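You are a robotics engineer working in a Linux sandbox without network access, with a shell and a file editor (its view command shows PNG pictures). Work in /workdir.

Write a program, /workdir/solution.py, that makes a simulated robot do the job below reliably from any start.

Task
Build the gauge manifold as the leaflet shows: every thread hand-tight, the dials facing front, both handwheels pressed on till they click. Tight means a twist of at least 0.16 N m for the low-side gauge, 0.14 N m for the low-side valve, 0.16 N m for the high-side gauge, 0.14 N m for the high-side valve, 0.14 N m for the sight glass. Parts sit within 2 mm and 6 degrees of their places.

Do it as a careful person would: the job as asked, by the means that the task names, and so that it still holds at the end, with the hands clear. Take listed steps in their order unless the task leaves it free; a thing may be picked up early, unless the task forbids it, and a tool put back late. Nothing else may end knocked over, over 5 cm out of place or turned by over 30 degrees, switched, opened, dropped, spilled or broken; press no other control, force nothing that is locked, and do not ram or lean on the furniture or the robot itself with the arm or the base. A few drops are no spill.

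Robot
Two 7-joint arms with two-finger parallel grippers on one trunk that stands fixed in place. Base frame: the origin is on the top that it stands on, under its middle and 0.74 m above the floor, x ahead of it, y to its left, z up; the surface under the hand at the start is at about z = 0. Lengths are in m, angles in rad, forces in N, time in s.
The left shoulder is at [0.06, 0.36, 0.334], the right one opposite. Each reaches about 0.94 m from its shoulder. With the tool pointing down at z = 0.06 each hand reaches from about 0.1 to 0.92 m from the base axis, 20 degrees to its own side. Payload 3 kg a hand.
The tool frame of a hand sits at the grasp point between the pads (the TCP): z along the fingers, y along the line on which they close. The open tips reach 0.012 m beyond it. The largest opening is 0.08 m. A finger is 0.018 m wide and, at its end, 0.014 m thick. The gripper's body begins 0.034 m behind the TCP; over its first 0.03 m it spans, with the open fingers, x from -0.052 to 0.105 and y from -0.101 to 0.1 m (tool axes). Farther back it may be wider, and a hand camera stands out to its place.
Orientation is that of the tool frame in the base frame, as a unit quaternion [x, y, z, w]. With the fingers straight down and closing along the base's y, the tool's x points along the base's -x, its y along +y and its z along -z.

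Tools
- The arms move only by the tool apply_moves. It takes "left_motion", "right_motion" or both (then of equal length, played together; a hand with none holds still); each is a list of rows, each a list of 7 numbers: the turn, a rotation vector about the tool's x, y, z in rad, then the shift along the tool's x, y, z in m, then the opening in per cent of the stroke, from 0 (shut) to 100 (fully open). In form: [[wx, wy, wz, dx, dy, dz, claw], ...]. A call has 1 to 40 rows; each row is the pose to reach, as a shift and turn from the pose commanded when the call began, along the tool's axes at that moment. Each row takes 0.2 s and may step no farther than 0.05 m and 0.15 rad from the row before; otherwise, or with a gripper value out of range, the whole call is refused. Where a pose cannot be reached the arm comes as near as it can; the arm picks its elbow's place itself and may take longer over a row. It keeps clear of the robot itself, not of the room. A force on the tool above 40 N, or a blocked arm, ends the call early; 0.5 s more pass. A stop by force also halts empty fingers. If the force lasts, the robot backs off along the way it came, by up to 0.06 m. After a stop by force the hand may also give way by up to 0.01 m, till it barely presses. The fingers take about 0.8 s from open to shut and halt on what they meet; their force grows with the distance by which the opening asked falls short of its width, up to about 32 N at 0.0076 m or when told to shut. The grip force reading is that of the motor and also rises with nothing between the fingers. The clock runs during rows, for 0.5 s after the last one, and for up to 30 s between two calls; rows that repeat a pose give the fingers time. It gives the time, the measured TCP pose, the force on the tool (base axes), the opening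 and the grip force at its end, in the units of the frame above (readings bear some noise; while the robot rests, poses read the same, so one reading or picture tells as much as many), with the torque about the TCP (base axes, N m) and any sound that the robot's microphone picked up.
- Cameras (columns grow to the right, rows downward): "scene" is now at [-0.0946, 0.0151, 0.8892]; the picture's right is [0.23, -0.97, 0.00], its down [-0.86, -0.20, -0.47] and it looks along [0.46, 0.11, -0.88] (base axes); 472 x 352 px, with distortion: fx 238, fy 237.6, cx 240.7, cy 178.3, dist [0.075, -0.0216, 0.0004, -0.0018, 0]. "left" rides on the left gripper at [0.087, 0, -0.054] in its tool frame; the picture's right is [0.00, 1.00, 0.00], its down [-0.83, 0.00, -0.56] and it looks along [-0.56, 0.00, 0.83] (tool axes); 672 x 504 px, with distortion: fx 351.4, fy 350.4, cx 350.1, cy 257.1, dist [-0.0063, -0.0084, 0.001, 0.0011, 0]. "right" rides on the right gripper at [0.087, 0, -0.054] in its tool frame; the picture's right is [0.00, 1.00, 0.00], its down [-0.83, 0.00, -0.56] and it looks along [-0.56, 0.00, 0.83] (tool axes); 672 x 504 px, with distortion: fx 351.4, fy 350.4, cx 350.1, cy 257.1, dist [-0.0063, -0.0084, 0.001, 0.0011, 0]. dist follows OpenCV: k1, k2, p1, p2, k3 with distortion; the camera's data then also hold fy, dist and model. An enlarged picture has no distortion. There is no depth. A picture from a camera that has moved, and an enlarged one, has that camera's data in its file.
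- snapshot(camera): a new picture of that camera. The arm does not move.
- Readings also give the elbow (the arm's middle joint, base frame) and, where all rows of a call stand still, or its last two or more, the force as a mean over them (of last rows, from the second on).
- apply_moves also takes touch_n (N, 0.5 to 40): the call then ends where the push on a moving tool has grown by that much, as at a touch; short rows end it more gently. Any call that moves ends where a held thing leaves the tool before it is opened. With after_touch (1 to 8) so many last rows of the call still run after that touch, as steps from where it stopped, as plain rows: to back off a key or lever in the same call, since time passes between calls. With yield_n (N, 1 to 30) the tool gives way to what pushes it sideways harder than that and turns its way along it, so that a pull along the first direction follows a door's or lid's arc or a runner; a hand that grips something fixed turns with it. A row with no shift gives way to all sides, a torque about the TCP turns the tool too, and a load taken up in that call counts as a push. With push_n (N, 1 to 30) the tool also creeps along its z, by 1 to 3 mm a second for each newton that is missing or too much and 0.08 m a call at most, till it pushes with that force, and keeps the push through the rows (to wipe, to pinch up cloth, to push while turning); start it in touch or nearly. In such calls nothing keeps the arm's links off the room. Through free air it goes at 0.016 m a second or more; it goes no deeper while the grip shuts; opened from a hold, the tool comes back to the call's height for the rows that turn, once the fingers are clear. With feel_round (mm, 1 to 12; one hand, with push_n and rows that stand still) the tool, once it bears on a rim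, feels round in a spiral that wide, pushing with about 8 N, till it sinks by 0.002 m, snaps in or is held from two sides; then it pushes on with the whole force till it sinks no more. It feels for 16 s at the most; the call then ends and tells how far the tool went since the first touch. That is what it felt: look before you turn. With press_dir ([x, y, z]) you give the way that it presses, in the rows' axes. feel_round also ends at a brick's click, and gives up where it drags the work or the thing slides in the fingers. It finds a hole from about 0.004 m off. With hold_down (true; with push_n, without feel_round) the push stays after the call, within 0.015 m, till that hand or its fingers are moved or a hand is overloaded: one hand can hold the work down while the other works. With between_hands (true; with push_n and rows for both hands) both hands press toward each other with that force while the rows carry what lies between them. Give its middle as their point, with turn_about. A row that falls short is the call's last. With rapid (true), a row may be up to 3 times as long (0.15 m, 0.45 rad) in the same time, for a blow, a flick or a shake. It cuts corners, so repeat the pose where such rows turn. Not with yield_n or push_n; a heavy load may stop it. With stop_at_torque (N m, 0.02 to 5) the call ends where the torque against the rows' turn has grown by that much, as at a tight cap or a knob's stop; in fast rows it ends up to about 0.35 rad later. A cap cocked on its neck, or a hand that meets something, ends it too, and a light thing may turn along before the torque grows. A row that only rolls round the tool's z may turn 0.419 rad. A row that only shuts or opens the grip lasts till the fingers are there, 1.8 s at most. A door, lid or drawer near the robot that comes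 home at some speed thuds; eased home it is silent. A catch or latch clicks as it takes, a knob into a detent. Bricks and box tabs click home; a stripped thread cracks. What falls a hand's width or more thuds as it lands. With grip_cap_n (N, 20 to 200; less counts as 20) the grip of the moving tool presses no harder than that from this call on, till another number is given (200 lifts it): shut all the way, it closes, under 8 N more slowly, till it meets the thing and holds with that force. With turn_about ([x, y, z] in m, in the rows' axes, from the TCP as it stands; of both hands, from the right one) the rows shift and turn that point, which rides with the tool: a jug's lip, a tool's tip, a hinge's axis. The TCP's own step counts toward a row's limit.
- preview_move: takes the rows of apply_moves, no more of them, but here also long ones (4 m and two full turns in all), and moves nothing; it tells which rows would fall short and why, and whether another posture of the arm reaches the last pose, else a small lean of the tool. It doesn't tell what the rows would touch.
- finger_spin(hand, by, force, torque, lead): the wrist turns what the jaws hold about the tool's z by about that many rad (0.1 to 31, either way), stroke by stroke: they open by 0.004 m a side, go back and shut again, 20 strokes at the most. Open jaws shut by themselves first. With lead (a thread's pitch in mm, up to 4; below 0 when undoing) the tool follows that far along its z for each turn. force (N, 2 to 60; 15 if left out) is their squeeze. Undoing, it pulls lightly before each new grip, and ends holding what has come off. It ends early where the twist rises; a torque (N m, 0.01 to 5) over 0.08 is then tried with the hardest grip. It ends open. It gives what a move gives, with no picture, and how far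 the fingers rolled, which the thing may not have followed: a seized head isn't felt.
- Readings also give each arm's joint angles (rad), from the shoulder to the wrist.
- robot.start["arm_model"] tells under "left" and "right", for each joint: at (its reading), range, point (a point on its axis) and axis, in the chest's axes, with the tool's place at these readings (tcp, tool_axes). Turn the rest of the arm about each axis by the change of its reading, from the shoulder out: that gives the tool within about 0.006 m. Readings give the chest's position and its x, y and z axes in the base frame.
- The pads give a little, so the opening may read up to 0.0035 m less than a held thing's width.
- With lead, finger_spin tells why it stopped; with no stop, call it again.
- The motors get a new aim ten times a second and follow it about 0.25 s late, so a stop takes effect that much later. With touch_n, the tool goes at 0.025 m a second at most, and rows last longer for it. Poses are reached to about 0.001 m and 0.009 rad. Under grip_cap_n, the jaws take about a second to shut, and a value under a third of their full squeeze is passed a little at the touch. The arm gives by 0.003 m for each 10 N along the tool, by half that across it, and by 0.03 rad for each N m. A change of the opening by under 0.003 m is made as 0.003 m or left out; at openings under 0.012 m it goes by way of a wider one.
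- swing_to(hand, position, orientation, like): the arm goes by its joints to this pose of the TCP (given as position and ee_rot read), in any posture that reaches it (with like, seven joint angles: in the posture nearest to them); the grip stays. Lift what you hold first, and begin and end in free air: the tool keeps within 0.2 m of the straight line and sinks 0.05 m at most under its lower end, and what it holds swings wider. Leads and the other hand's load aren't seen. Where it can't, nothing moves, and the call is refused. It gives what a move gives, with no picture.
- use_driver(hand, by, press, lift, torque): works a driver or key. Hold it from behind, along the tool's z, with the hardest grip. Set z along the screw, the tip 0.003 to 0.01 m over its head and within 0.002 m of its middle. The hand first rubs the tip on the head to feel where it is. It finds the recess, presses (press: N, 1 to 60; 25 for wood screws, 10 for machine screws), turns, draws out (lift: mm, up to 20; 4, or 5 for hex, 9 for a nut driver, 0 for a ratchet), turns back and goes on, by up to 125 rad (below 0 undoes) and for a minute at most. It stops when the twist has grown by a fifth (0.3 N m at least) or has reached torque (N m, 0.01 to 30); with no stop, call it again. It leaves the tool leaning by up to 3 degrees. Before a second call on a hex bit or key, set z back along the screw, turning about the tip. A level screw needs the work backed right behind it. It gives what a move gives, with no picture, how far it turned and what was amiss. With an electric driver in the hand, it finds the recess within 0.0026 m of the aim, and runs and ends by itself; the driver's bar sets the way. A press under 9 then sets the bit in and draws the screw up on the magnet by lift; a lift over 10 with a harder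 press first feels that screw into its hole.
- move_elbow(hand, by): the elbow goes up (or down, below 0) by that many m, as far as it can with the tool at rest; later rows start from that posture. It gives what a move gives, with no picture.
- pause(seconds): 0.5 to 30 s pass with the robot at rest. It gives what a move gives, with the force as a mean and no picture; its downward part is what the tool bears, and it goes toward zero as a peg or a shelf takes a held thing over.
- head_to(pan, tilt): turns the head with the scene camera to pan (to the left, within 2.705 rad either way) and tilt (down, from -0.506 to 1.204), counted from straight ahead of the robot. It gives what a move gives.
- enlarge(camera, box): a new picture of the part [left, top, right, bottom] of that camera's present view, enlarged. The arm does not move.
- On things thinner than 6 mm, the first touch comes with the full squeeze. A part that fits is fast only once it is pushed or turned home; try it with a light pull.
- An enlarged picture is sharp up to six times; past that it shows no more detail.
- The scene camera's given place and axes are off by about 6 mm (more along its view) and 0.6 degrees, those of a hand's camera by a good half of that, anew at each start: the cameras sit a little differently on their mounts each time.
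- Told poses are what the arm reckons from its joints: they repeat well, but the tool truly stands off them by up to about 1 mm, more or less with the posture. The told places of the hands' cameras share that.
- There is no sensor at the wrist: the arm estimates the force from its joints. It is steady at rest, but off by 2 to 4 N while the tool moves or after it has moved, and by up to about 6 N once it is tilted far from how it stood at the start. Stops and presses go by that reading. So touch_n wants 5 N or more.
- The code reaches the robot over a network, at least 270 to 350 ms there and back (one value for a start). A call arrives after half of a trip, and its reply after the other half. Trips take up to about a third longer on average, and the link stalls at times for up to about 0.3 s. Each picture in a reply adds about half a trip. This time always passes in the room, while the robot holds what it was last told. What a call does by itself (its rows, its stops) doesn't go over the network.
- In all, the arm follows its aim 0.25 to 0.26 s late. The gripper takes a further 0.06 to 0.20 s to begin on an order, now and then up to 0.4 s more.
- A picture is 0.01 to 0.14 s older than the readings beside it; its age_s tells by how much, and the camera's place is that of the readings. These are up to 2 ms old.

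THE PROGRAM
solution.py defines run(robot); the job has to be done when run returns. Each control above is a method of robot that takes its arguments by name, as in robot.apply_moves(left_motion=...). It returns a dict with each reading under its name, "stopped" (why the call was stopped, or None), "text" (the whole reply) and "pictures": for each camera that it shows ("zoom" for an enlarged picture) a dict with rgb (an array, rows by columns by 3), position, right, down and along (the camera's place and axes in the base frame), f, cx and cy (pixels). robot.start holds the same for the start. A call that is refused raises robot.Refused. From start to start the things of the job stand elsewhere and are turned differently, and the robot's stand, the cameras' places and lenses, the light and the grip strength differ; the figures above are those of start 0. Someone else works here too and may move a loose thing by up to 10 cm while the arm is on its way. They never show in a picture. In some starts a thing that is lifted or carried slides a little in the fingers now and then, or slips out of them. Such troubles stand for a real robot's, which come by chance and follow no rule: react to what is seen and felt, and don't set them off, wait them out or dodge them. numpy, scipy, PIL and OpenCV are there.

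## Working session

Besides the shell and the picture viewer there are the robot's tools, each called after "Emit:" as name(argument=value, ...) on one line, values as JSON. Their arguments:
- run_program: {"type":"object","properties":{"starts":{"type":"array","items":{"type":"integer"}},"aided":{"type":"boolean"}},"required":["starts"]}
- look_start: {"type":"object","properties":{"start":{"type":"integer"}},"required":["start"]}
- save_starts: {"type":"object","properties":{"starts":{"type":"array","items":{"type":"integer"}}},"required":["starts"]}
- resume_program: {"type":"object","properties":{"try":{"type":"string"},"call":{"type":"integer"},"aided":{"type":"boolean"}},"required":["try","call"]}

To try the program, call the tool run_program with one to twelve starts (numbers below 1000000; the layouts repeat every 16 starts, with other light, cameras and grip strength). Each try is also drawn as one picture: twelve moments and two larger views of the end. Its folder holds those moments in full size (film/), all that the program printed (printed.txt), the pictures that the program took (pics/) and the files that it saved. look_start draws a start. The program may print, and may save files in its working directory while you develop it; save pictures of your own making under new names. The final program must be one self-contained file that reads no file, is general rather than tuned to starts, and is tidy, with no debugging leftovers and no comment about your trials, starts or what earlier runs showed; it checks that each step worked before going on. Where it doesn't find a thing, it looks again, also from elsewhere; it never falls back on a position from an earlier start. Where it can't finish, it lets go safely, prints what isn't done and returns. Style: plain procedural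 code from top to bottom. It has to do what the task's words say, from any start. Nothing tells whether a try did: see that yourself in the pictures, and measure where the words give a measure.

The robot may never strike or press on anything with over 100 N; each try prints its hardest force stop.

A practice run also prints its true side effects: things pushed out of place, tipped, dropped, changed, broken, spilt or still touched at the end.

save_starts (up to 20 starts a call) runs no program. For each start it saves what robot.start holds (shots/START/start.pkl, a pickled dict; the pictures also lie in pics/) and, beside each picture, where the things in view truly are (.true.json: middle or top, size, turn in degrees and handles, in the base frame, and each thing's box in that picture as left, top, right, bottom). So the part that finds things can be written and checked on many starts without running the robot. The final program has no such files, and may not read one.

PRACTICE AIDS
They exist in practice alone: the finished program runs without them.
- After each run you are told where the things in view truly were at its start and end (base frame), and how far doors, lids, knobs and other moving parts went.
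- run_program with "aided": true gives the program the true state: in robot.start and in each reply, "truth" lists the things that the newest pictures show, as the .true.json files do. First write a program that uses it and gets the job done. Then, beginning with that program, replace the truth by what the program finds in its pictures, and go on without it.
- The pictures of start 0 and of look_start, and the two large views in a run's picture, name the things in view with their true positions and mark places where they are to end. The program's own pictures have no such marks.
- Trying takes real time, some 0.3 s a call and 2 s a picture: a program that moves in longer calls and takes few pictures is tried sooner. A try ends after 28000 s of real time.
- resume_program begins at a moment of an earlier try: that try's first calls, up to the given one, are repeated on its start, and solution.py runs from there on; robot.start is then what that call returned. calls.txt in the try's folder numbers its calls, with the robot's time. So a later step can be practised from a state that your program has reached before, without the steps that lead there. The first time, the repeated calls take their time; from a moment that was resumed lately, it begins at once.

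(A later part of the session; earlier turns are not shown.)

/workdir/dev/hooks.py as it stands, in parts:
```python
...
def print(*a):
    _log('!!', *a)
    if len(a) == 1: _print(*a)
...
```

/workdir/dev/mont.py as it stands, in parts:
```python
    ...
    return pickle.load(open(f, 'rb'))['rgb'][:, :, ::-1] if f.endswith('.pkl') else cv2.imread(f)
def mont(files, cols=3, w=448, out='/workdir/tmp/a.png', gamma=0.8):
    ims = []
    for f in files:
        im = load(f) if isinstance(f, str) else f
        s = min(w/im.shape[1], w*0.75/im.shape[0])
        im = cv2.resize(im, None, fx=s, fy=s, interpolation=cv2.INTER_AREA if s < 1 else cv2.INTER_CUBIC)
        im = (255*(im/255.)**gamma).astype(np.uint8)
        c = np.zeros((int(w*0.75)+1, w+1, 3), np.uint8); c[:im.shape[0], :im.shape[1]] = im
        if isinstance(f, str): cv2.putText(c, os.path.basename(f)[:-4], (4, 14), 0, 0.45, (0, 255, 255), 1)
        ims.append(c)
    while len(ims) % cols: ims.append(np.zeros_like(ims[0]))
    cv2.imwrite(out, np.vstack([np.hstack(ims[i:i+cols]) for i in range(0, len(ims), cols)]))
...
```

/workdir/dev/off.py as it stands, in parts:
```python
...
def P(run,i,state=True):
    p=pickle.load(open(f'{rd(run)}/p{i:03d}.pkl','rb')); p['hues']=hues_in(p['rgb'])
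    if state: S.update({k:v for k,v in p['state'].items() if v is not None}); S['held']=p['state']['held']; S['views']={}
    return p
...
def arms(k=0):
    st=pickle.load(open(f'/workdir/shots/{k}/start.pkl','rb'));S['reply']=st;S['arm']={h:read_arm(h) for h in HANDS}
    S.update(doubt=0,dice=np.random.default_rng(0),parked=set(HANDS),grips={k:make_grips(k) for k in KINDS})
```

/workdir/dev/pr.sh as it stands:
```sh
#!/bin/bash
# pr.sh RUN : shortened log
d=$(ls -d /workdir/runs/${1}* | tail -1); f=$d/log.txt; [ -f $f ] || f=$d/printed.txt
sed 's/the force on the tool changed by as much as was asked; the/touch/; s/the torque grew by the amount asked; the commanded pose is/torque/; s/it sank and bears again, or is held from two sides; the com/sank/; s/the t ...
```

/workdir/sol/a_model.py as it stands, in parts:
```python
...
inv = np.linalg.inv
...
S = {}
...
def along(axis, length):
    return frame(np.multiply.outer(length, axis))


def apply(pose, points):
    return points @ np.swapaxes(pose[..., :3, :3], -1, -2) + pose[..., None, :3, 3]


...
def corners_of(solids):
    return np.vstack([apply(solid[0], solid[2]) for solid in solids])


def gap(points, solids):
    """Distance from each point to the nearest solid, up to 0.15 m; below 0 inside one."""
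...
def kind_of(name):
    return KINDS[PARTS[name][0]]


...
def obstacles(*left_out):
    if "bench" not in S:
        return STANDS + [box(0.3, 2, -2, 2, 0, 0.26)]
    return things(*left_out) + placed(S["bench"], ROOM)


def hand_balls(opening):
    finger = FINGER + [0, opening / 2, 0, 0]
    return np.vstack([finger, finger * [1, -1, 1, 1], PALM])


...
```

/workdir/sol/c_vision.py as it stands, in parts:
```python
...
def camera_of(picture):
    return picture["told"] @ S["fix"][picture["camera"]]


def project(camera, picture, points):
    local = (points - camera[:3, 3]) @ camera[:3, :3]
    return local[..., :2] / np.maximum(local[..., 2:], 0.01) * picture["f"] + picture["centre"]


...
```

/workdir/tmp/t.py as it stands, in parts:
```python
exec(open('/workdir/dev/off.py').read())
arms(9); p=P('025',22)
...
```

```bash
cd /workdir && dev/pr.sh 027_start11 170 | grep -n "" | sed -n 231,400p | grep -v "stop {'stop_at_torque" | grep -v "lower_into False\|feel_round\|touch_n': 6" | head -80; echo ======; dev/pr.sh 027_start8 170 | grep -n "" | grep -v "stop {'stop_at_torque" | sed -n '/high wheel DONE/,$p' | head -70
```

```text
231:[1579s #819] glance low gauge p103 0.78 at [0.3107 0.3155 0.0607] tilt 1 ERR [-3.3 3.5 -1.3] ttilt 4 tyaw 30.0 yaw 120 moved [ 0.1 -0.1 -0.2]
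233:low gauge - it would not go in
234:[1581s #820] plan low gauge right cost 3.4 lean 28/28 across 0.0619 open 0.078 gc 0.4 goal [0.31 0.3158 0.01 ]
235:[1583s #822] glance low gauge p104 0.79 at [0.3097 0.3158 0.0959] tilt 0 ERR [-3.3 2.8 -1.1] ttilt 4 tyaw 45.0 yaw 135 moved [ 0.1 -0.1 -0.4]
238:[1604s #826] glance low gauge p105 0.81 at [0.3112 0.3152 0.0609] tilt 1 ERR [-3.8 2.2 -1.1] ttilt 4 tyaw 45.0 yaw 135 moved [ 0.4 -0.3 0.5]
240:[1606s #828] glance low gauge p106 0.81 at [0.3101 0.3133 0.0964] tilt 1 ERR [-3.9 2.3 -0.6] ttilt 3 tyaw 45.0 yaw 135 moved [-0.1 0.2 0.4]
243:[1615s #832] glance low gauge p107 0.81 at [0.3069 0.3154 0.0514] tilt 1 ERR [-4.1 2.4 -0.6] ttilt 2 tyaw 45.0 yaw 135 moved [ 0.1 -0.1 -0.3]
244:[1615s #832] lower_into True depth 0.0106 off [-3.6 -0.9]
245:[1628s #839] look_closely low gauge True p109 scores [0.91 0.99] at [0.3099 0.3155 0.0503] tilt 1 ERR [-1.1 1.5 -1.7] ttilt 0 tyaw 45.0 yaw 135
246:[1628s #839] plan low gauge right cost 1.4 lean 11/10 across 0.026 open 0.044 gc 0.0 goal [0.255 0.1728 0.04 ]
247:[1641s #846] pick_up low gauge p110 scores [0.98 0.9 0.98] w 0.026
248:[1646s #849] glance low gauge p111 0.95 at [0.255 0.1735 0.1251] tilt 1 ERR [ 0. 1.5 -0.9] ttilt 1 tyaw -90.0 yaw -0 moved [-0.2 0. -0.7]
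250:[1650s #852] glance low gauge p112 0.82 at [0.2545 0.1734 0.0834] tilt 0 ERR [-0.5 1.4 -1.6] ttilt 0 tyaw -90.0 yaw -0 moved [-0. -0.1 -0.3]
251:[1650s #852] lower_into True depth 0.0086 off [-0.4 0.6]
252:[1654s #855] glance low gauge p113 0.73 at [0.2549 0.1728 0.0849] tilt 0 ERR [-0.1 0.8 -0.1] ttilt 0 tyaw -90.0 yaw 0 moved [-0. -0. -0.1]
253:[1662s #859] look_closely low gauge True p115 scores [0.95 0.99] at [0.252 0.1723 0.0834] tilt 3 ERR [-3. 0.3 -1.6] ttilt 0 tyaw -90.0 yaw -2
254:[1662s #859] plan low gauge right cost 1.9 lean 3/0 across 0.026 open 0.044 gc 0.0 goal [0.255 0.1728 0.04 ]
255:[1676s #865] stop {'touch_n': 15} touch z 0.1181 w 0.0264 F [2.8, -3.7, 2.1]
256:low gauge - it could not be lifted
257:[1686s #871] look_closely low gauge True p118 scores [0.97 0.98] at [0.254 0.1731 0.0848] tilt 3 ERR [-1. 1.1 -0.2] ttilt 0 tyaw -92.0 yaw -5
258:[1686s #871] plan low gauge right cost 2.3 lean 10/10 across 0.026 open 0.044 gc 0.0 goal [0.31 0.3158 0.01 ]
259:low gauge - it is no longer where it was
260:[1704s #880] look_closely low gauge True p121 scores [0.99 0.92] at [0.2518 0.1717 0.0834] tilt 4 ERR [-3.2 -0.3 -1.6] ttilt 0 tyaw -92.0 yaw -6
261:[1704s #880] plan low gauge right cost 3.6 lean 4/0 across 0.063 open 0.080 gc 0.4 goal [0.31 0.3158 0.01 ]
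262:[1716s #886] stop {'touch_n': 15} touch z 0.1053 w 0.0629 F [0.7, -3.0, 0.1]
263:low gauge - it could not be lifted
264:[1727s #892] look_closely low gauge True p124 scores [0.99 0.99] at [0.2535 0.1735 0.0828] tilt 1 ERR [-1.5 1.5 -2.2] ttilt 0 tyaw -92.0 yaw -1
265:[1727s #892] plan_over low gauge right sweep 195
266:[1808s #924] stop finger_spin {} tight z 0.1172 w 0.041 F [1.7, -4.0, 0.3]
267:[1811s #927] glance low gauge p125 0.83 at [0.255 0.1728 0.0819] tilt 0 ERR [-0. 0.8 -0.1] ttilt 0 tyaw -90.0 yaw -1 moved [-0. 0. -0.1]
268:[1811s #927] screw_in low gauge turned 3.00
269:[1811s #927] install low gauge DONE
270:[1818s #930] SWING off right [ 0.89 -0.09 -0.03 2.55 -0.07 0.99 -0.14] like [ 0.54 -0.02 0.03 2.58 0.41 0.77 -2.37] got [ 0.79 -0.02 -0.22 2.58 0.4 0.77 -2.37]
271:[1818s #931] look_closely high gauge True p127 scores [0.94 0.98] at [ 0.309 -0.0737 0.0507] tilt 1 ERR [-1. 1.3 -1.3] ttilt 0 tyaw -90.0 yaw 1
272:[1818s #931] plan high gauge right cost 0.7 lean 10/10 across 0.026 open 0.044 gc 0.0 goal [0.255 0.0688 0.04 ]
273:[1834s #938] pick_up high gauge p128 scores [0.99 0.94 0.98] w 0.026
274:[1837s #941] glance high gauge p129 0.98 at [0.2546 0.0687 0.1258] tilt 0 ERR [-0.4 1.7 -1.2] ttilt 0 tyaw -90.0 yaw 0 moved [-0.1 -0.2 -0.4]
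276:[1842s #944] glance high gauge p130 0.99 at [0.2547 0.0691 0.0844] tilt 0 ERR [-0.3 1.1 -0.6] ttilt 0 tyaw -90.0 yaw 0 moved [-0. -0. -0.2]
277:[1842s #944] lower_into True depth 0.0076 off [-0.1 0.1]
278:[1846s #947] glance high gauge p131 0.99 at [0.2549 0.0689 0.085 ] tilt 0 ERR [-0.1 0.9 -0. ] ttilt 0 tyaw -90.0 yaw -0 moved [-0. 0. -0.]
279:[1846s #947] plan_over high gauge right sweep 195
280:[1929s #979] stop finger_spin {} tight z 0.1173 w 0.041 F [-0.6, -4.8, 0.5]
281:[1932s #982] glance high gauge p132 0.99 at [0.2549 0.0689 0.0822] tilt 0 ERR [-0.1 0.9 0.2] ttilt 0 tyaw -90.0 yaw 1 moved [-0. 0. 0.2]
282:[1932s #982] screw_in high gauge turned 3.00
283:[1932s #982] install high gauge DONE
284:The gauge manifold is built.
======
117:[654s #316] install high wheel DONE
118:[663s #320] look_closely low gauge True p57 scores [0.67 0.92] at [0.5081 0.3079 0.0235] tilt 39 ERR [ -7.9 -3.1 -13.5] ttilt 104 tyaw -37.0 yaw 170
119:[663s #320] plan low gauge left cost 2.2 lean 21/28 across 0.063 open 0.080 gc 0.8 goal [0.4103 0.3145 0.01 ]
120:[685s #330] pick_up low gauge p58 scores [0.9 0.59 0.92] w 0.0668
121:[691s #333] glance low gauge p59 0.95 at [0.4086 0.3125 0.0949] tilt 4 ERR [-6.4 6.5 -5.1] ttilt 49 tyaw -85.0 yaw 47 moved [-1.5 -1.2 -0.7]
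122:[695s #336] glance low gauge p60 0.91 at [0.4091 0.3137 0.0533] tilt 1 ERR [-5.9 6.7 -4.7] ttilt 48 tyaw -90.0 yaw 45 moved [-0.8 -0.7 -0.6]
123:[695s #336] lower_into True depth 0.0086 off [-1.9 -1.6]
124:[699s #339] glance low gauge p61 0.87 at [0.4116 0.3141 0.0309] tilt 6 ERR [-14.4 10.1 -6.1] ttilt 45 tyaw -66.0 yaw 58 moved [ 1.3 -0.5 -24.1]
125:[707s #343] look_closely low gauge True p63 scores [0.98 0.93] at [0.4254 0.3039 0.0368] tilt 44 ERR [-0.6 -0.1 -0.2] ttilt 45 tyaw -66.0 yaw 24
126:[707s #343] plan low gauge left cost 1.8 lean 6/50 across 0.026 open 0.044 gc 0.0 goal [0.4103 0.3145 0.01 ]
127:[721s #350] pick_up low gauge p64 scores [0.98 0.98 0.93] w 0.026
128:[725s #353] glance low gauge p65 0.98 at [0.4102 0.3142 0.0955] tilt 0 ERR [ 0.2 0.2 -0.5] ttilt 1 tyaw 75.0 yaw 165 moved [-0.1 0.1 -0.5]
129:[729s #356] glance low gauge p66 0.98 at [0.4103 0.3146 0.0541] tilt 0 ERR [ 0.3 -0.4 -0.9] ttilt 1 tyaw 75.0 yaw 165 moved [-0.1 0. -0.4]
130:[729s #356] lower_into True depth 0.0079 off [0.3 0.1]
131:[733s #359] glance low gauge p67 0.98 at [0.4102 0.3147 0.0518] tilt 1 ERR [ 0.2 -0.3 -0.2] ttilt 0 tyaw 75.0 yaw 165 moved [-0.1 0.2 -3.2]
132:[733s #359] plan low gauge right cost 1.2 lean 9/10 across 0.026 open 0.044 gc 0.0 goal [0.3553 0.1715 0.04 ]
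133:[753s #369] pick_up low gauge p68 scores [0.98 0.98] w 0.026
134:[759s #372] glance low gauge p69 0.97 at [0.3547 0.1713 0.1253] tilt 0 ERR [-1.3 1.3 -0.7] ttilt 1 tyaw -90.0 yaw 0 moved [ 0.1 -0.2 -0.5]
135:[762s #374] stop {'touch_n': 6} touch z 0.1251 w 0.026 F [0.3, 0.0, 0.4]
136:[768s #375] stop {'push_n': 8, 'feel_round': 4} sank z 0.1188 w 0.026 F [-0.5, -0.2, 1.4]
137:[768s #376] glance low gauge p70 0.79 at [0.3553 0.173 0.084 ] tilt 0 ERR [ 0.3 1. -1. ] ttilt 0 tyaw -91.0 yaw -1 moved [-0.1 -0. -0.2]
138:[768s #376] lower_into True depth 0.0080 off [0.1 1.4]
139:[772s #379] glance low gauge p71 0.70 at [0.3552 0.1715 0.085 ] tilt 0 ERR [ 0.2 -0.5 -0. ] ttilt 0 tyaw -91.0 yaw -1 moved [-0. -0. -0.]
140:[777s #383] look_closely low gauge True p73 scores [0.7 0.95] at [0.3569 0.1762 0.0823] tilt 3 ERR [ 1.9 4.2 -2.7] ttilt 0 tyaw -91.0 yaw 1
141:[777s #383] plan low gauge right cost 0.1 lean 3/0 across 0.026 open 0.044 gc 0.0 goal [0.3553 0.1715 0.04 ]
142:[788s #389] stop {'touch_n': 15} touch z 0.1153 w 0.026 F [-0.6, -1.6, 8.8]
143:low gauge - it could not be lifted
144:[798s #395] look_closely low gauge False p76 scores [0. 0.97] at [0.3506 0.1643 0.0812] tilt 17 ERR [ 1.6 3.3 -2.8] ttilt 18 tyaw -107.0 yaw -17
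145:[804s #403] take_stock p77
146: high gauge at [ 0.4303 -0.0472 0.046 ] tilt 1 ERR [ 0.3 -0.2 -0. ] ttilt 0 tyaw 94.0 yaw -175
147: low gauge at [0.3682 0.1637 0.046 ] tilt 0 ERR [ 19.2 2.7 -38. ] ttilt 18 tyaw -107.0 yaw 165
148:[816s #408] look_closely low gauge False p79 scores [0.01 0.95] at [0.3495 0.164 0.0819] tilt 19 ERR [ 0.5 3. -2.1] ttilt 18 tyaw -107.0 yaw 164
149:[826s #414] look_closely low gauge True p82 scores [0.95 0.97] at [0.3516 0.163 0.0827] tilt 25 ERR [ 2.6 2. -1.3] ttilt 18 tyaw -107.0 yaw 161
150:[826s #414] plan low gauge left cost 2.1 lean 29/20 across 0.063 open 0.080 gc 0.4 goal [0.4103 0.3145 0.01 ]
151:[830s #415] SWING off right [ 1.14 0.49 0.02 1.8 -0.4 0.93 -1.2 ] like [ 0.48 -0.11 0.03 1.78 -0.19 1.5 -0.67] got [ 0.61 -0.11 -0.1 1.78 -0.2 1.51 -0.66]
152:[848s #424] pick_up low gauge p83 scores [0.98 0.95 0.98] w 0.0621
153:[850s #425] SWING off left [ 0.63 -0.05 0.1 2.55 -0.28 1.09 0.67] like [0.35 0.07 0.11 2.51 0.3 0.85 0.5 ] got [ 0.48 0.07 -0.02 2.51 0.31 0.86 0.49]
154:[852s #426] SWING off left [ 0.48 0.07 -0.02 2.51 0.31 0.86 0.49] like [ 0.14 0.03 -0.06 2.64 0.17 0.8 0.21] got [ 0.28 0.03 -0.2 2.64 0.18 0.8 0.21]
155:[852s #427] glance low gauge p84 0.57 at [0.4121 0.314 0.0976] tilt 1 ERR [ 2.1 2. -0.4] ttilt 8 tyaw -74.0 yaw -165 moved [1.2 0.4 1.3]
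156:low gauge - it sits badly in the fingers
157:[852s #427] plan low gauge left cost 2.0 lean 20/20 across 0.0621 open 0.078 gc 0.4 goal [0.4103 0.3145 0.01 ]
158:[855s #428] SWING off left [ 0.28 0.03 -0.2 2.64 0.18 0.8 0.21] like [ 0.14 0.03 -0.06 2.64 0.17 0.8 0.21] got [ 0.28 0.04 -0.2 2.64 0.18 0.8 0.21]
159:[855s #429] glance low gauge p85 0.56 at [0.4118 0.3149 0.097 ] tilt 2 ERR [ 1.8 1.9 -1. ] ttilt 8 tyaw -74.0 yaw -165 moved [1.2 0.4 1.4]
160:low gauge - it sits badly in the fingers
161:[855s #429] plan low gauge left cost 1.4 lean 20/20 across 0.0621 open 0.078 gc 0.4 goal [0.4103 0.3145 0.01 ]
162:[857s #430] SWING off left [ 0.28 0.04 -0.2 2.64 0.18 0.8 0.21] like [ 0.11 0. -0.06 2.7 0.39 0.72 0.5 ] got [ 0.26 0. -0.21 2.7 0.4 0.72 0.49]
163:[857s #431] glance low gauge p86 0.62 at [0.4111 0.3156 0.0964] tilt 2 ERR [ 0.1 2.6 -1.6] ttilt 8 tyaw -45.0 yaw -135 moved [0.5 0.6 0.9]
164:low gauge - it sits badly in the fingers
165:[857s #431] plan low gauge left cost 3.6 lean 20/20 across 0.0621 open 0.078 gc 0.4 goal [0.4103 0.3145 0.01 ]
166:[859s #432] SWING off left [ 0.26 0. -0.21 2.7 0.4 0.72 0.49] like [ 0.14 0.03 -0.06 2.64 0.17 0.8 0.21] got [ 0.27 0.04 -0.18 2.64 0.17 0.8 0.21]
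167:[859s #433] glance low gauge p87 0.57 at [0.4117 0.3148 0.0975] tilt 1 ERR [ 1.7 2.8 -0.5] ttilt 8 tyaw -74.0 yaw -165 moved [1.2 0.4 1.3]
168:low gauge - it sits badly in the fingers
169:[859s #433] plan low gauge left cost 3.8 lean 20/20 across 0.0621 open 0.078 gc 0.4 goal [0.4103 0.3145 0.01 ]
170:[862s #435] glance low gauge p88 0.59 at [0.4111 0.3137 0.097 ] tilt 1 ERR [ 3.1 -0.3 -1. ] ttilt 8 tyaw -134.0 yaw 135 moved [ 0.8 -0.9 1. ]
171:low gauge - it sits badly in the fingers
172:[862s #435] plan low gauge left cost 3.2 lean 20/20 across 0.0621 open 0.078 gc 0.4 goal [0.4103 0.3145 0.01 ]
173:[864s #436] SWING off left [ 0.32 0.02 -0.12 2.67 -0.27 0.77 -0.36] like [ 0.11 0. -0.06 2.7 0.39 0.72 0.5 ] got [ 0.23 0. -0.18 2.7 0.39 0.72 0.5 ]
174:[864s #437] glance low gauge p89 0.61 at [0.4112 0.3152 0.0971] tilt 2 ERR [ 0.2 3.2 -0.9] ttilt 8 tyaw -45.0 yaw -135 moved [0.8 0.9 1.5]
175:low gauge - it sits badly in the fingers
176:[864s #437] plan low gauge left cost 3.3 lean 20/20 across 0.0621 open 0.078 gc 0.4 goal [0.4103 0.3145 0.01 ]
177:[867s #439] glance low gauge p90 0.54 at [0.4112 0.3145 0.0972] tilt 1 ERR [ 3.2 1.5 -0.8] ttilt 8 tyaw -104.0 yaw 165 moved [ 1.1 -0.3 1.2]
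178:low gauge - it sits badly in the fingers
179:[867s #439] plan low gauge left cost 0.7 lean 20/20 across 0.0621 open 0.078 gc 0.4 goal [0.4103 0.3145 0.01 ]
180:[869s #441] glance low gauge p91 0.54 at [0.4111 0.3146 0.097 ] tilt 1 ERR [ 3.1 1.6 -1. ] ttilt 8 tyaw -104.0 yaw 165 moved [ 1. -0.3 1.2]
181:- it sits badly in the fingers
182:[869s #441] plan low gauge left cost 1.1 lean 20/20 across 0.0621 open 0.078 gc 0.4 goal [0.4103 0.3145 0.01 ]
183:[870s #443] glance low gauge p92 0.54 at [0.4111 0.3146 0.097 ] tilt 1 ERR [ 3.1 1.6 -1. ] ttilt 8 tyaw -104.0 yaw 165 moved [ 1. -0.3 1.2]
184:- it sits badly in the fingers
185:[870s #443] plan low gauge left cost 1.6 lean 20/20 across 0.0621 open 0.078 gc 0.4 goal [0.4103 0.3145 0.01 ]
186:[872s #445] glance low gauge p93 0.55 at [0.4112 0.3144 0.0977] tilt 1 ERR [ 3.2 0.4 -0.3] ttilt 8 tyaw -119.0 yaw 150 moved [ 1. -0.6 1.1]
```

```bash
cd /workdir && cat dev/mont.py; cat > tmp/v1.py <<'E'
exec(open('/workdir/dev/off.py').read())
ims=[]
for run,ids in (('027_start8',(56,57,71,72,73,84)),('027_start11',(77,78,80,113,114,115))):
    for i in ids:
        p=P(run,i); im=np.ascontiguousarray(p['rgb'][:,:,::-1]).copy()
        cv2.putText(im,f'{run} {i}',(10,30),0,1,(0,255,255),2); ims.append(cv2.resize(im,(448,336)))
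cv2.imwrite('tmp/a.png',np.vstack([np.hstack(ims[k:k+3]) for k in range(0,12,3)]))
E
python tmp/v1.py
```

```text
import sys, pickle, cv2, numpy as np, glob, os
def load(f):
    return pickle.load(open(f, 'rb'))['rgb'][:, :, ::-1] if f.endswith('.pkl') else cv2.imread(f)
def mont(files, cols=3, w=448, out='/workdir/tmp/a.png', gamma=0.8):
    ims = []
    for f in files:
        im = load(f) if isinstance(f, str) else f
        s = min(w/im.shape[1], w*0.75/im.shape[0])
        im = cv2.resize(im, None, fx=s, fy=s, interpolation=cv2.INTER_AREA if s < 1 else cv2.INTER_CUBIC)
        im = (255*(im/255.)**gamma).astype(np.uint8)
        c = np.zeros((int(w*0.75)+1, w+1, 3), np.uint8); c[:im.shape[0], :im.shape[1]] = im
        if isinstance(f, str): cv2.putText(c, os.path.basename(f)[:-4], (4, 14), 0, 0.45, (0, 255, 255), 1)
        ims.append(c)
    while len(ims) % cols: ims.append(np.zeros_like(ims[0]))
    cv2.imwrite(out, np.vstack([np.hstack(ims[i:i+cols]) for i in range(0, len(ims), cols)]))
if __name__ == '__main__':
    d, cols, w = sys.argv[1], int(sys.argv[2]), int(sys.argv[3])
    d = sorted(glob.glob(f'/workdir/runs/{d}*'))[-1]
    fs = [f for p in sys.argv[4:] for f in sorted(glob.glob(f'{d}/{p}' + ('' if p.endswith('.png') else '.pkl')))]
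    mont(fs, cols, w)
```

View /workdir/tmp/a.png

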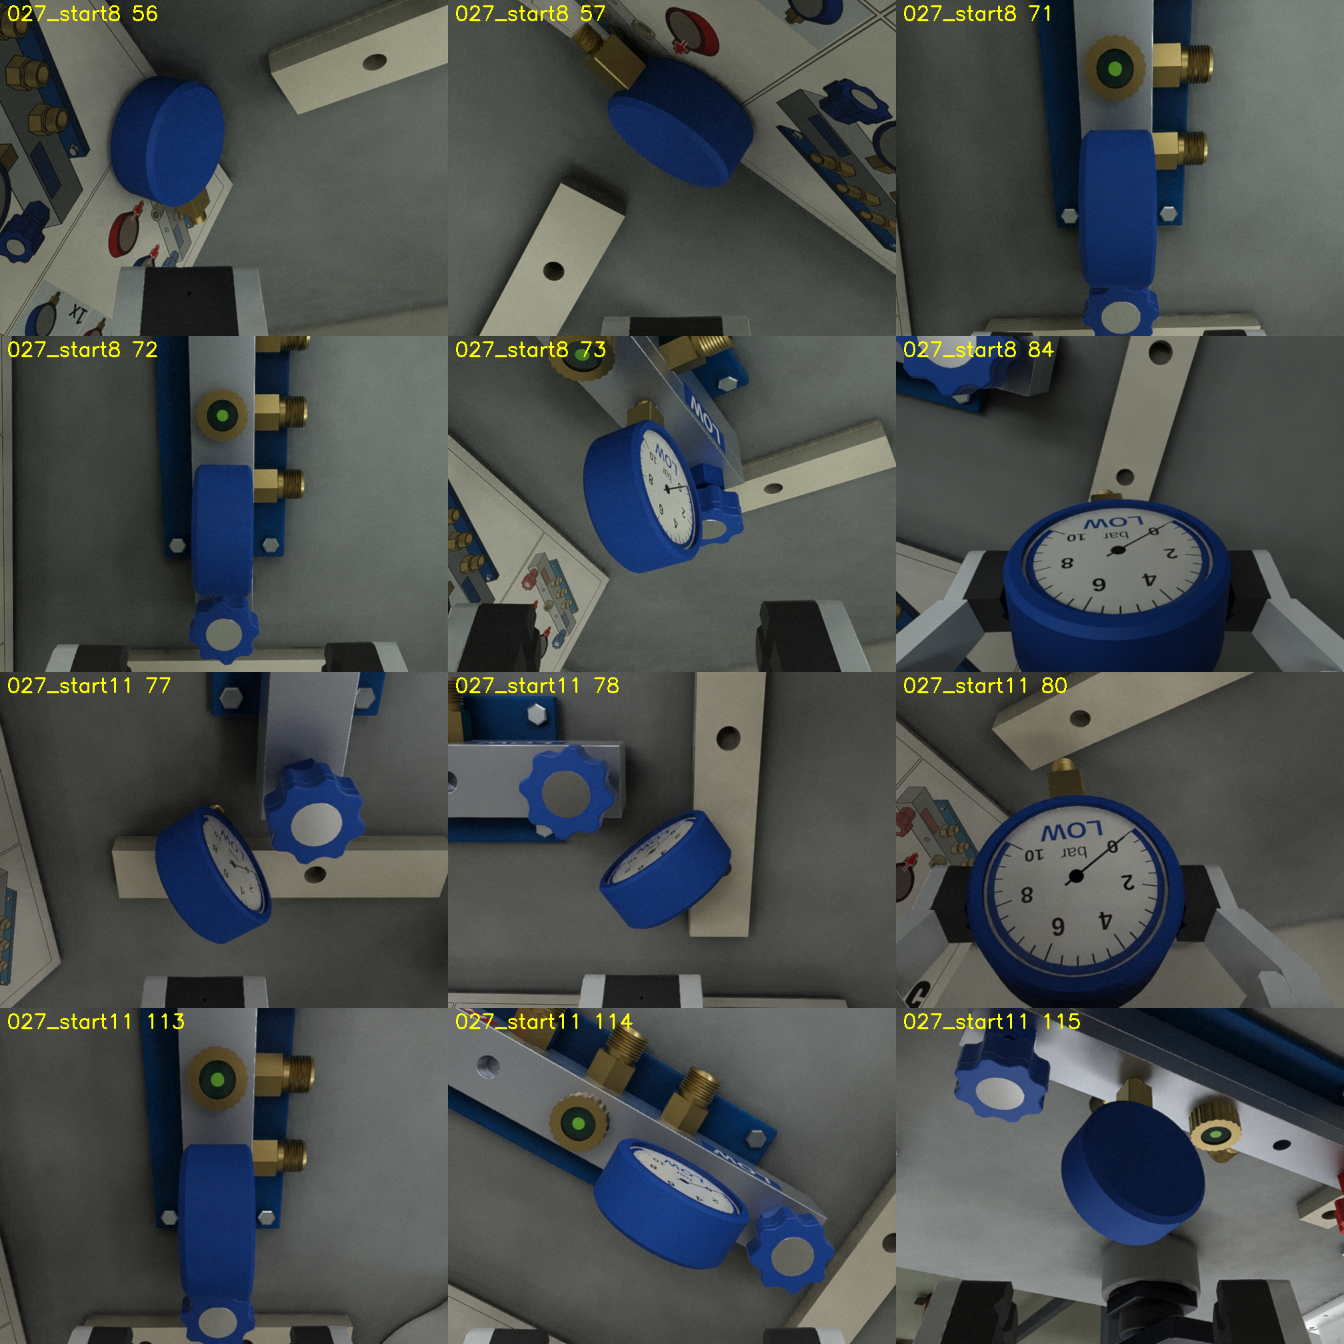

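```bash
cd /workdir && cat > tmp/v2.py <<'E'
exec(open('/workdir/dev/off.py').read())
arms(5)
p=P('027_start5',38)
T=p['tools']['left']; print(T, p['q']['left'])
name='high-side valve'; pose=S['at'].pop(name)
goal=T@along(Z,0.06)
held=inv(goal)@pose
pts=apply(held,corners_of(kind_of(name)['shape'])[::5]); balls=np.vstack([hand_balls(0.024),np.c_[pts,np.full(len(pts),0.003)]])
for up in (0,0.02,0.04,0.07,0.14,0.21,0.28,0.4):
    t=along(Z,up)@goal
    g=gap(apply(t,balls[:,:3]),obstacles())-balls[:,3]; i=g.argmin()
    s=min(obstacles(),key=lambda s:gap(apply(t,balls[i:i+1,:3]),[s])[0])
    print(up,g[i].round(4),balls[i],s[0][:3,3],s[1])
E
python tmp/v2.py; sed -n 215,228p runs/027_start5/calls.txt | cut -c1-260
cat > tmp/v3.py <<'E'
exec(open('/workdir/dev/off.py').read())
import glob
for run in sorted(glob.glob('runs/02[67]_start*')):
    run=run[5:]
    out={}
    for f in sorted(glob.glob(f'runs/{run}/p*.pkl')):
        i=int(f[-7:-4]); p=P(run,i)
        if 'bench' not in S or i<10: continue
        image=cv2.GaussianBlur(p['rgb'].astype(np.float32),(0,0),1.5)
        few = image[::4, ::4].reshape(-1, 3)
        greys = few[(np.ptp(few, axis=1) < 0.3 * few.max(1)) & (few.max(1) > 40) & (few.max(1) < 240)]
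        gain = np.median(greys.mean(1, keepdims=True) / greys, axis=0)
        image*=gain
        cam=camera_of(p)
        def samp(pts,key):
            px=project(cam,p,pts).round().astype(int)
            for (u,v) in px:
                if 0<=u<image.shape[1] and 0<=v<image.shape[0] and p['hues']['blue'][v,u]>0.9: out.setdefault((p['camera'],key),[]).append(image[v,u])
        if not any('gauge' in n for n in S['done']) and S['held'] is None:
            samp(apply(S['bench'],np.array([(x,y,0.007) for x in (-0.03,0.03) for y in np.linspace(-0.07,0.07,15)])),'plate')
        for n,q in S['at'].items():
            if n.startswith('low'): samp(apply(q,np.array([s[0][:3,3] for s in kind_of(n)['shape'] if s[4]=='colour'])+0*Z)[:1]+np.random.uniform(-0.01,0.01,(10,3)),'part')
    for k,v in sorted(out.items()):
        v=np.array(v); r,g,b=v.T
        print(run,k,len(v),np.median(v,0).round(),'(g-r)/(b-r)',np.percentile((g-r)/(b-r),[5,25,50,75,95]).round(2))
E
python tmp/v3.py
```

```text
[[-0.4959  0.8535  0.16    0.1213]
 [ 0.8116  0.5211 -0.2642 -0.1859]
 [-0.3089 -0.0012 -0.9511  0.0728]
 [ 0.      0.      0.      1.    ]] [ 0.995  0.483  0.372  2.269 -1.176  0.274  1.401]
0 -0.0029 [-0.0093  0.0064  0.0194  0.003 ] [ 0.3551  0.0702 -0.5   ] [2.  2.  0.5]
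0.02 0.0171 [-0.0093  0.0064  0.0194  0.003 ] [ 0.3551  0.0702 -0.5   ] [2.  2.  0.5]
0.04 0.0237 [-0.008 -0.092 -0.043  0.012] [ 0.06 -0.36  0.07] [0.08 0.08 0.07]
0.07 0.0107 [-0.016 -0.07  -0.128  0.032] [ 0.06 -0.36  0.33] [0.11 0.11 0.09]
0.14 -0.0009 [ 0.    -0.076 -0.078  0.032] [ 0.06 -0.36  0.33] [0.11 0.11 0.09]
0.21 -0.0063 [-0.008 -0.092 -0.043  0.012] [ 0.06 -0.36  0.33] [0.11 0.11 0.09]
0.28 -0.0063 [-0.008 -0.092 -0.043  0.012] [ 0.06 -0.36  0.33] [0.11 0.11 0.09]
0.4 0.0274 [ 0.008 -0.092 -0.043  0.012] [ 0.06 -0.36  0.33] [0.11 0.11 0.09]
215 493.6 s apply_moves
216 494.8 s apply_moves
217 496.7 s apply_moves
218 498.3 s apply_moves
219 502.0 s apply_moves
220 504.4 s apply_moves
221 505.7 s apply_moves
222 506.9 s apply_moves
223 508.2 s apply_moves
224 509.5 s apply_moves
225 510.8 s apply_moves
226 512.1 s apply_moves
227 513.4 s apply_moves
228 514.6 s apply_moves
026_start3 ('left', 'part') 39 [15. 29. 66.] (g-r)/(b-r) [0.06 0.26 0.28 0.28 0.3 ]
026_start3 ('right', 'part') 99 [14. 35. 82.] (g-r)/(b-r) [0.28 0.29 0.3  0.31 0.33]
026_start3 ('right', 'plate') 24 [ 4. 15. 30.] (g-r)/(b-r) [0.38 0.4  0.42 0.43 0.45]
026_start9 ('right', 'part') 124 [19. 42. 94.] (g-r)/(b-r) [0.25 0.29 0.3  0.3  0.32]
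026_start9 ('right', 'plate') 80 [ 6. 20. 36.] (g-r)/(b-r) [0.29 0.41 0.44 0.46 0.49]
027_start0 ('left', 'part') 104 [17. 41. 96.] (g-r)/(b-r) [0.27 0.29 0.3  0.3  0.31]
027_start0 ('left', 'plate') 4 [ 6. 18. 33.] (g-r)/(b-r) [0.43 0.44 0.45 0.46 0.46]
027_start0 ('right', 'part') 268 [17. 41. 97.] (g-r)/(b-r) [0.28 0.29 0.3  0.31 0.33]
027_start0 ('right', 'plate') 35 [ 4. 18. 35.] (g-r)/(b-r) [0.41 0.43 0.44 0.45 0.46]
027_start10 ('left', 'part') 121 [16. 31. 71.] (g-r)/(b-r) [0.27 0.28 0.3  0.31 0.33]
027_start10 ('left', 'plate') 19 [ 7. 25. 45.] (g-r)/(b-r) [0.4  0.44 0.45 0.46 0.46]
027_start10 ('right', 'part') 188 [ 23.  53. 120.] (g-r)/(b-r) [0.27 0.3  0.3  0.31 0.32]
027_start10 ('right', 'plate') 43 [ 6. 22. 42.] (g-r)/(b-r) [0.39 0.44 0.46 0.47 0.48]
027_start10 ('scene', 'part') 21 [ 31.  64. 140.] (g-r)/(b-r) [0.31 0.33 0.33 0.33 0.34]
027_start10 ('scene', 'plate') 8 [ 8. 30. 59.] (g-r)/(b-r) [0.41 0.43 0.44 0.44 0.47]
027_start11 ('left', 'part') 26 [ 5. 16. 44.] (g-r)/(b-r) [0.21 0.26 0.27 0.3  0.31]
027_start11 ('left', 'plate') 27 [ 2.  9. 20.] (g-r)/(b-r) [0.35 0.37 0.38 0.4  0.42]
027_start11 ('right', 'part') 660 [18. 40. 91.] (g-r)/(b-r) [0.25 0.28 0.29 0.3  0.32]
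027_start11 ('right', 'plate') 282 [ 5. 19. 36.] (g-r)/(b-r) [0.3  0.41 0.44 0.45 0.47]
027_start11 ('scene', 'part') 48 [ 23.  52. 112.] (g-r)/(b-r) [0.26 0.29 0.29 0.31 0.32]
027_start11 ('scene', 'plate') 45 [ 6. 22. 44.] (g-r)/(b-r) [0.4  0.42 0.42 0.43 0.45]
027_start3 ('left', 'part') 60 [13. 28. 66.] (g-r)/(b-r) [0.26 0.27 0.28 0.29 0.34]
027_start3 ('right', 'part') 259 [16. 37. 87.] (g-r)/(b-r) [0.27 0.29 0.3  0.31 0.32]
027_start3 ('right', 'plate') 29 [ 4. 15. 31.] (g-r)/(b-r) [0.4  0.42 0.43 0.45 0.46]
027_start3 ('scene', 'part') 9 [ 22.  45. 106.] (g-r)/(b-r) [0.29 0.3  0.3  0.3  0.32]
027_start3 ('scene', 'plate') 8 [ 7. 27. 52.] (g-r)/(b-r) [0.41 0.41 0.42 0.45 0.47]
027_start5 ('left', 'part') 57 [17. 39. 83.] (g-r)/(b-r) [0.22 0.29 0.31 0.34 0.37]
027_start5 ('left', 'plate') 15 [ 4. 16. 30.] (g-r)/(b-r) [0.37 0.42 0.46 0.47 0.48]
027_start5 ('right', 'part') 23 [ 17.  50. 114.] (g-r)/(b-r) [0.27 0.31 0.32 0.33 0.37]
027_start5 ('right', 'plate') 2 [ 8. 25. 48.] (g-r)/(b-r) [0.43 0.43 0.43 0.43 0.43]
027_start5 ('scene', 'part') 39 [ 27.  64. 142.] (g-r)/(b-r) [0.29 0.32 0.33 0.33 0.33]
027_start5 ('scene', 'plate') 16 [ 8. 31. 59.] (g-r)/(b-r) [0.42 0.43 0.44 0.45 0.46]
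027_start8 ('left', 'part') 242 [14. 28. 61.] (g-r)/(b-r) [0.25 0.27 0.29 0.3  0.31]
027_start8 ('left', 'plate') 29 [ 5. 16. 31.] (g-r)/(b-r) [0.31 0.4  0.42 0.44 0.47]
027_start8 ('right', 'part') 399 [18. 39. 91.] (g-r)/(b-r) [0.26 0.29 0.29 0.3  0.32]
027_start8 ('right', 'plate') 122 [ 5. 18. 34.] (g-r)/(b-r) [0.29 0.39 0.44 0.46 0.48]
027_start8 ('scene', 'part') 28 [ 28.  56. 116.] (g-r)/(b-r) [0.28 0.29 0.3  0.31 0.32]
027_start8 ('scene', 'plate') 18 [ 6. 23. 44.] (g-r)/(b-r) [0.31 0.42 0.43 0.43 0.45]
```

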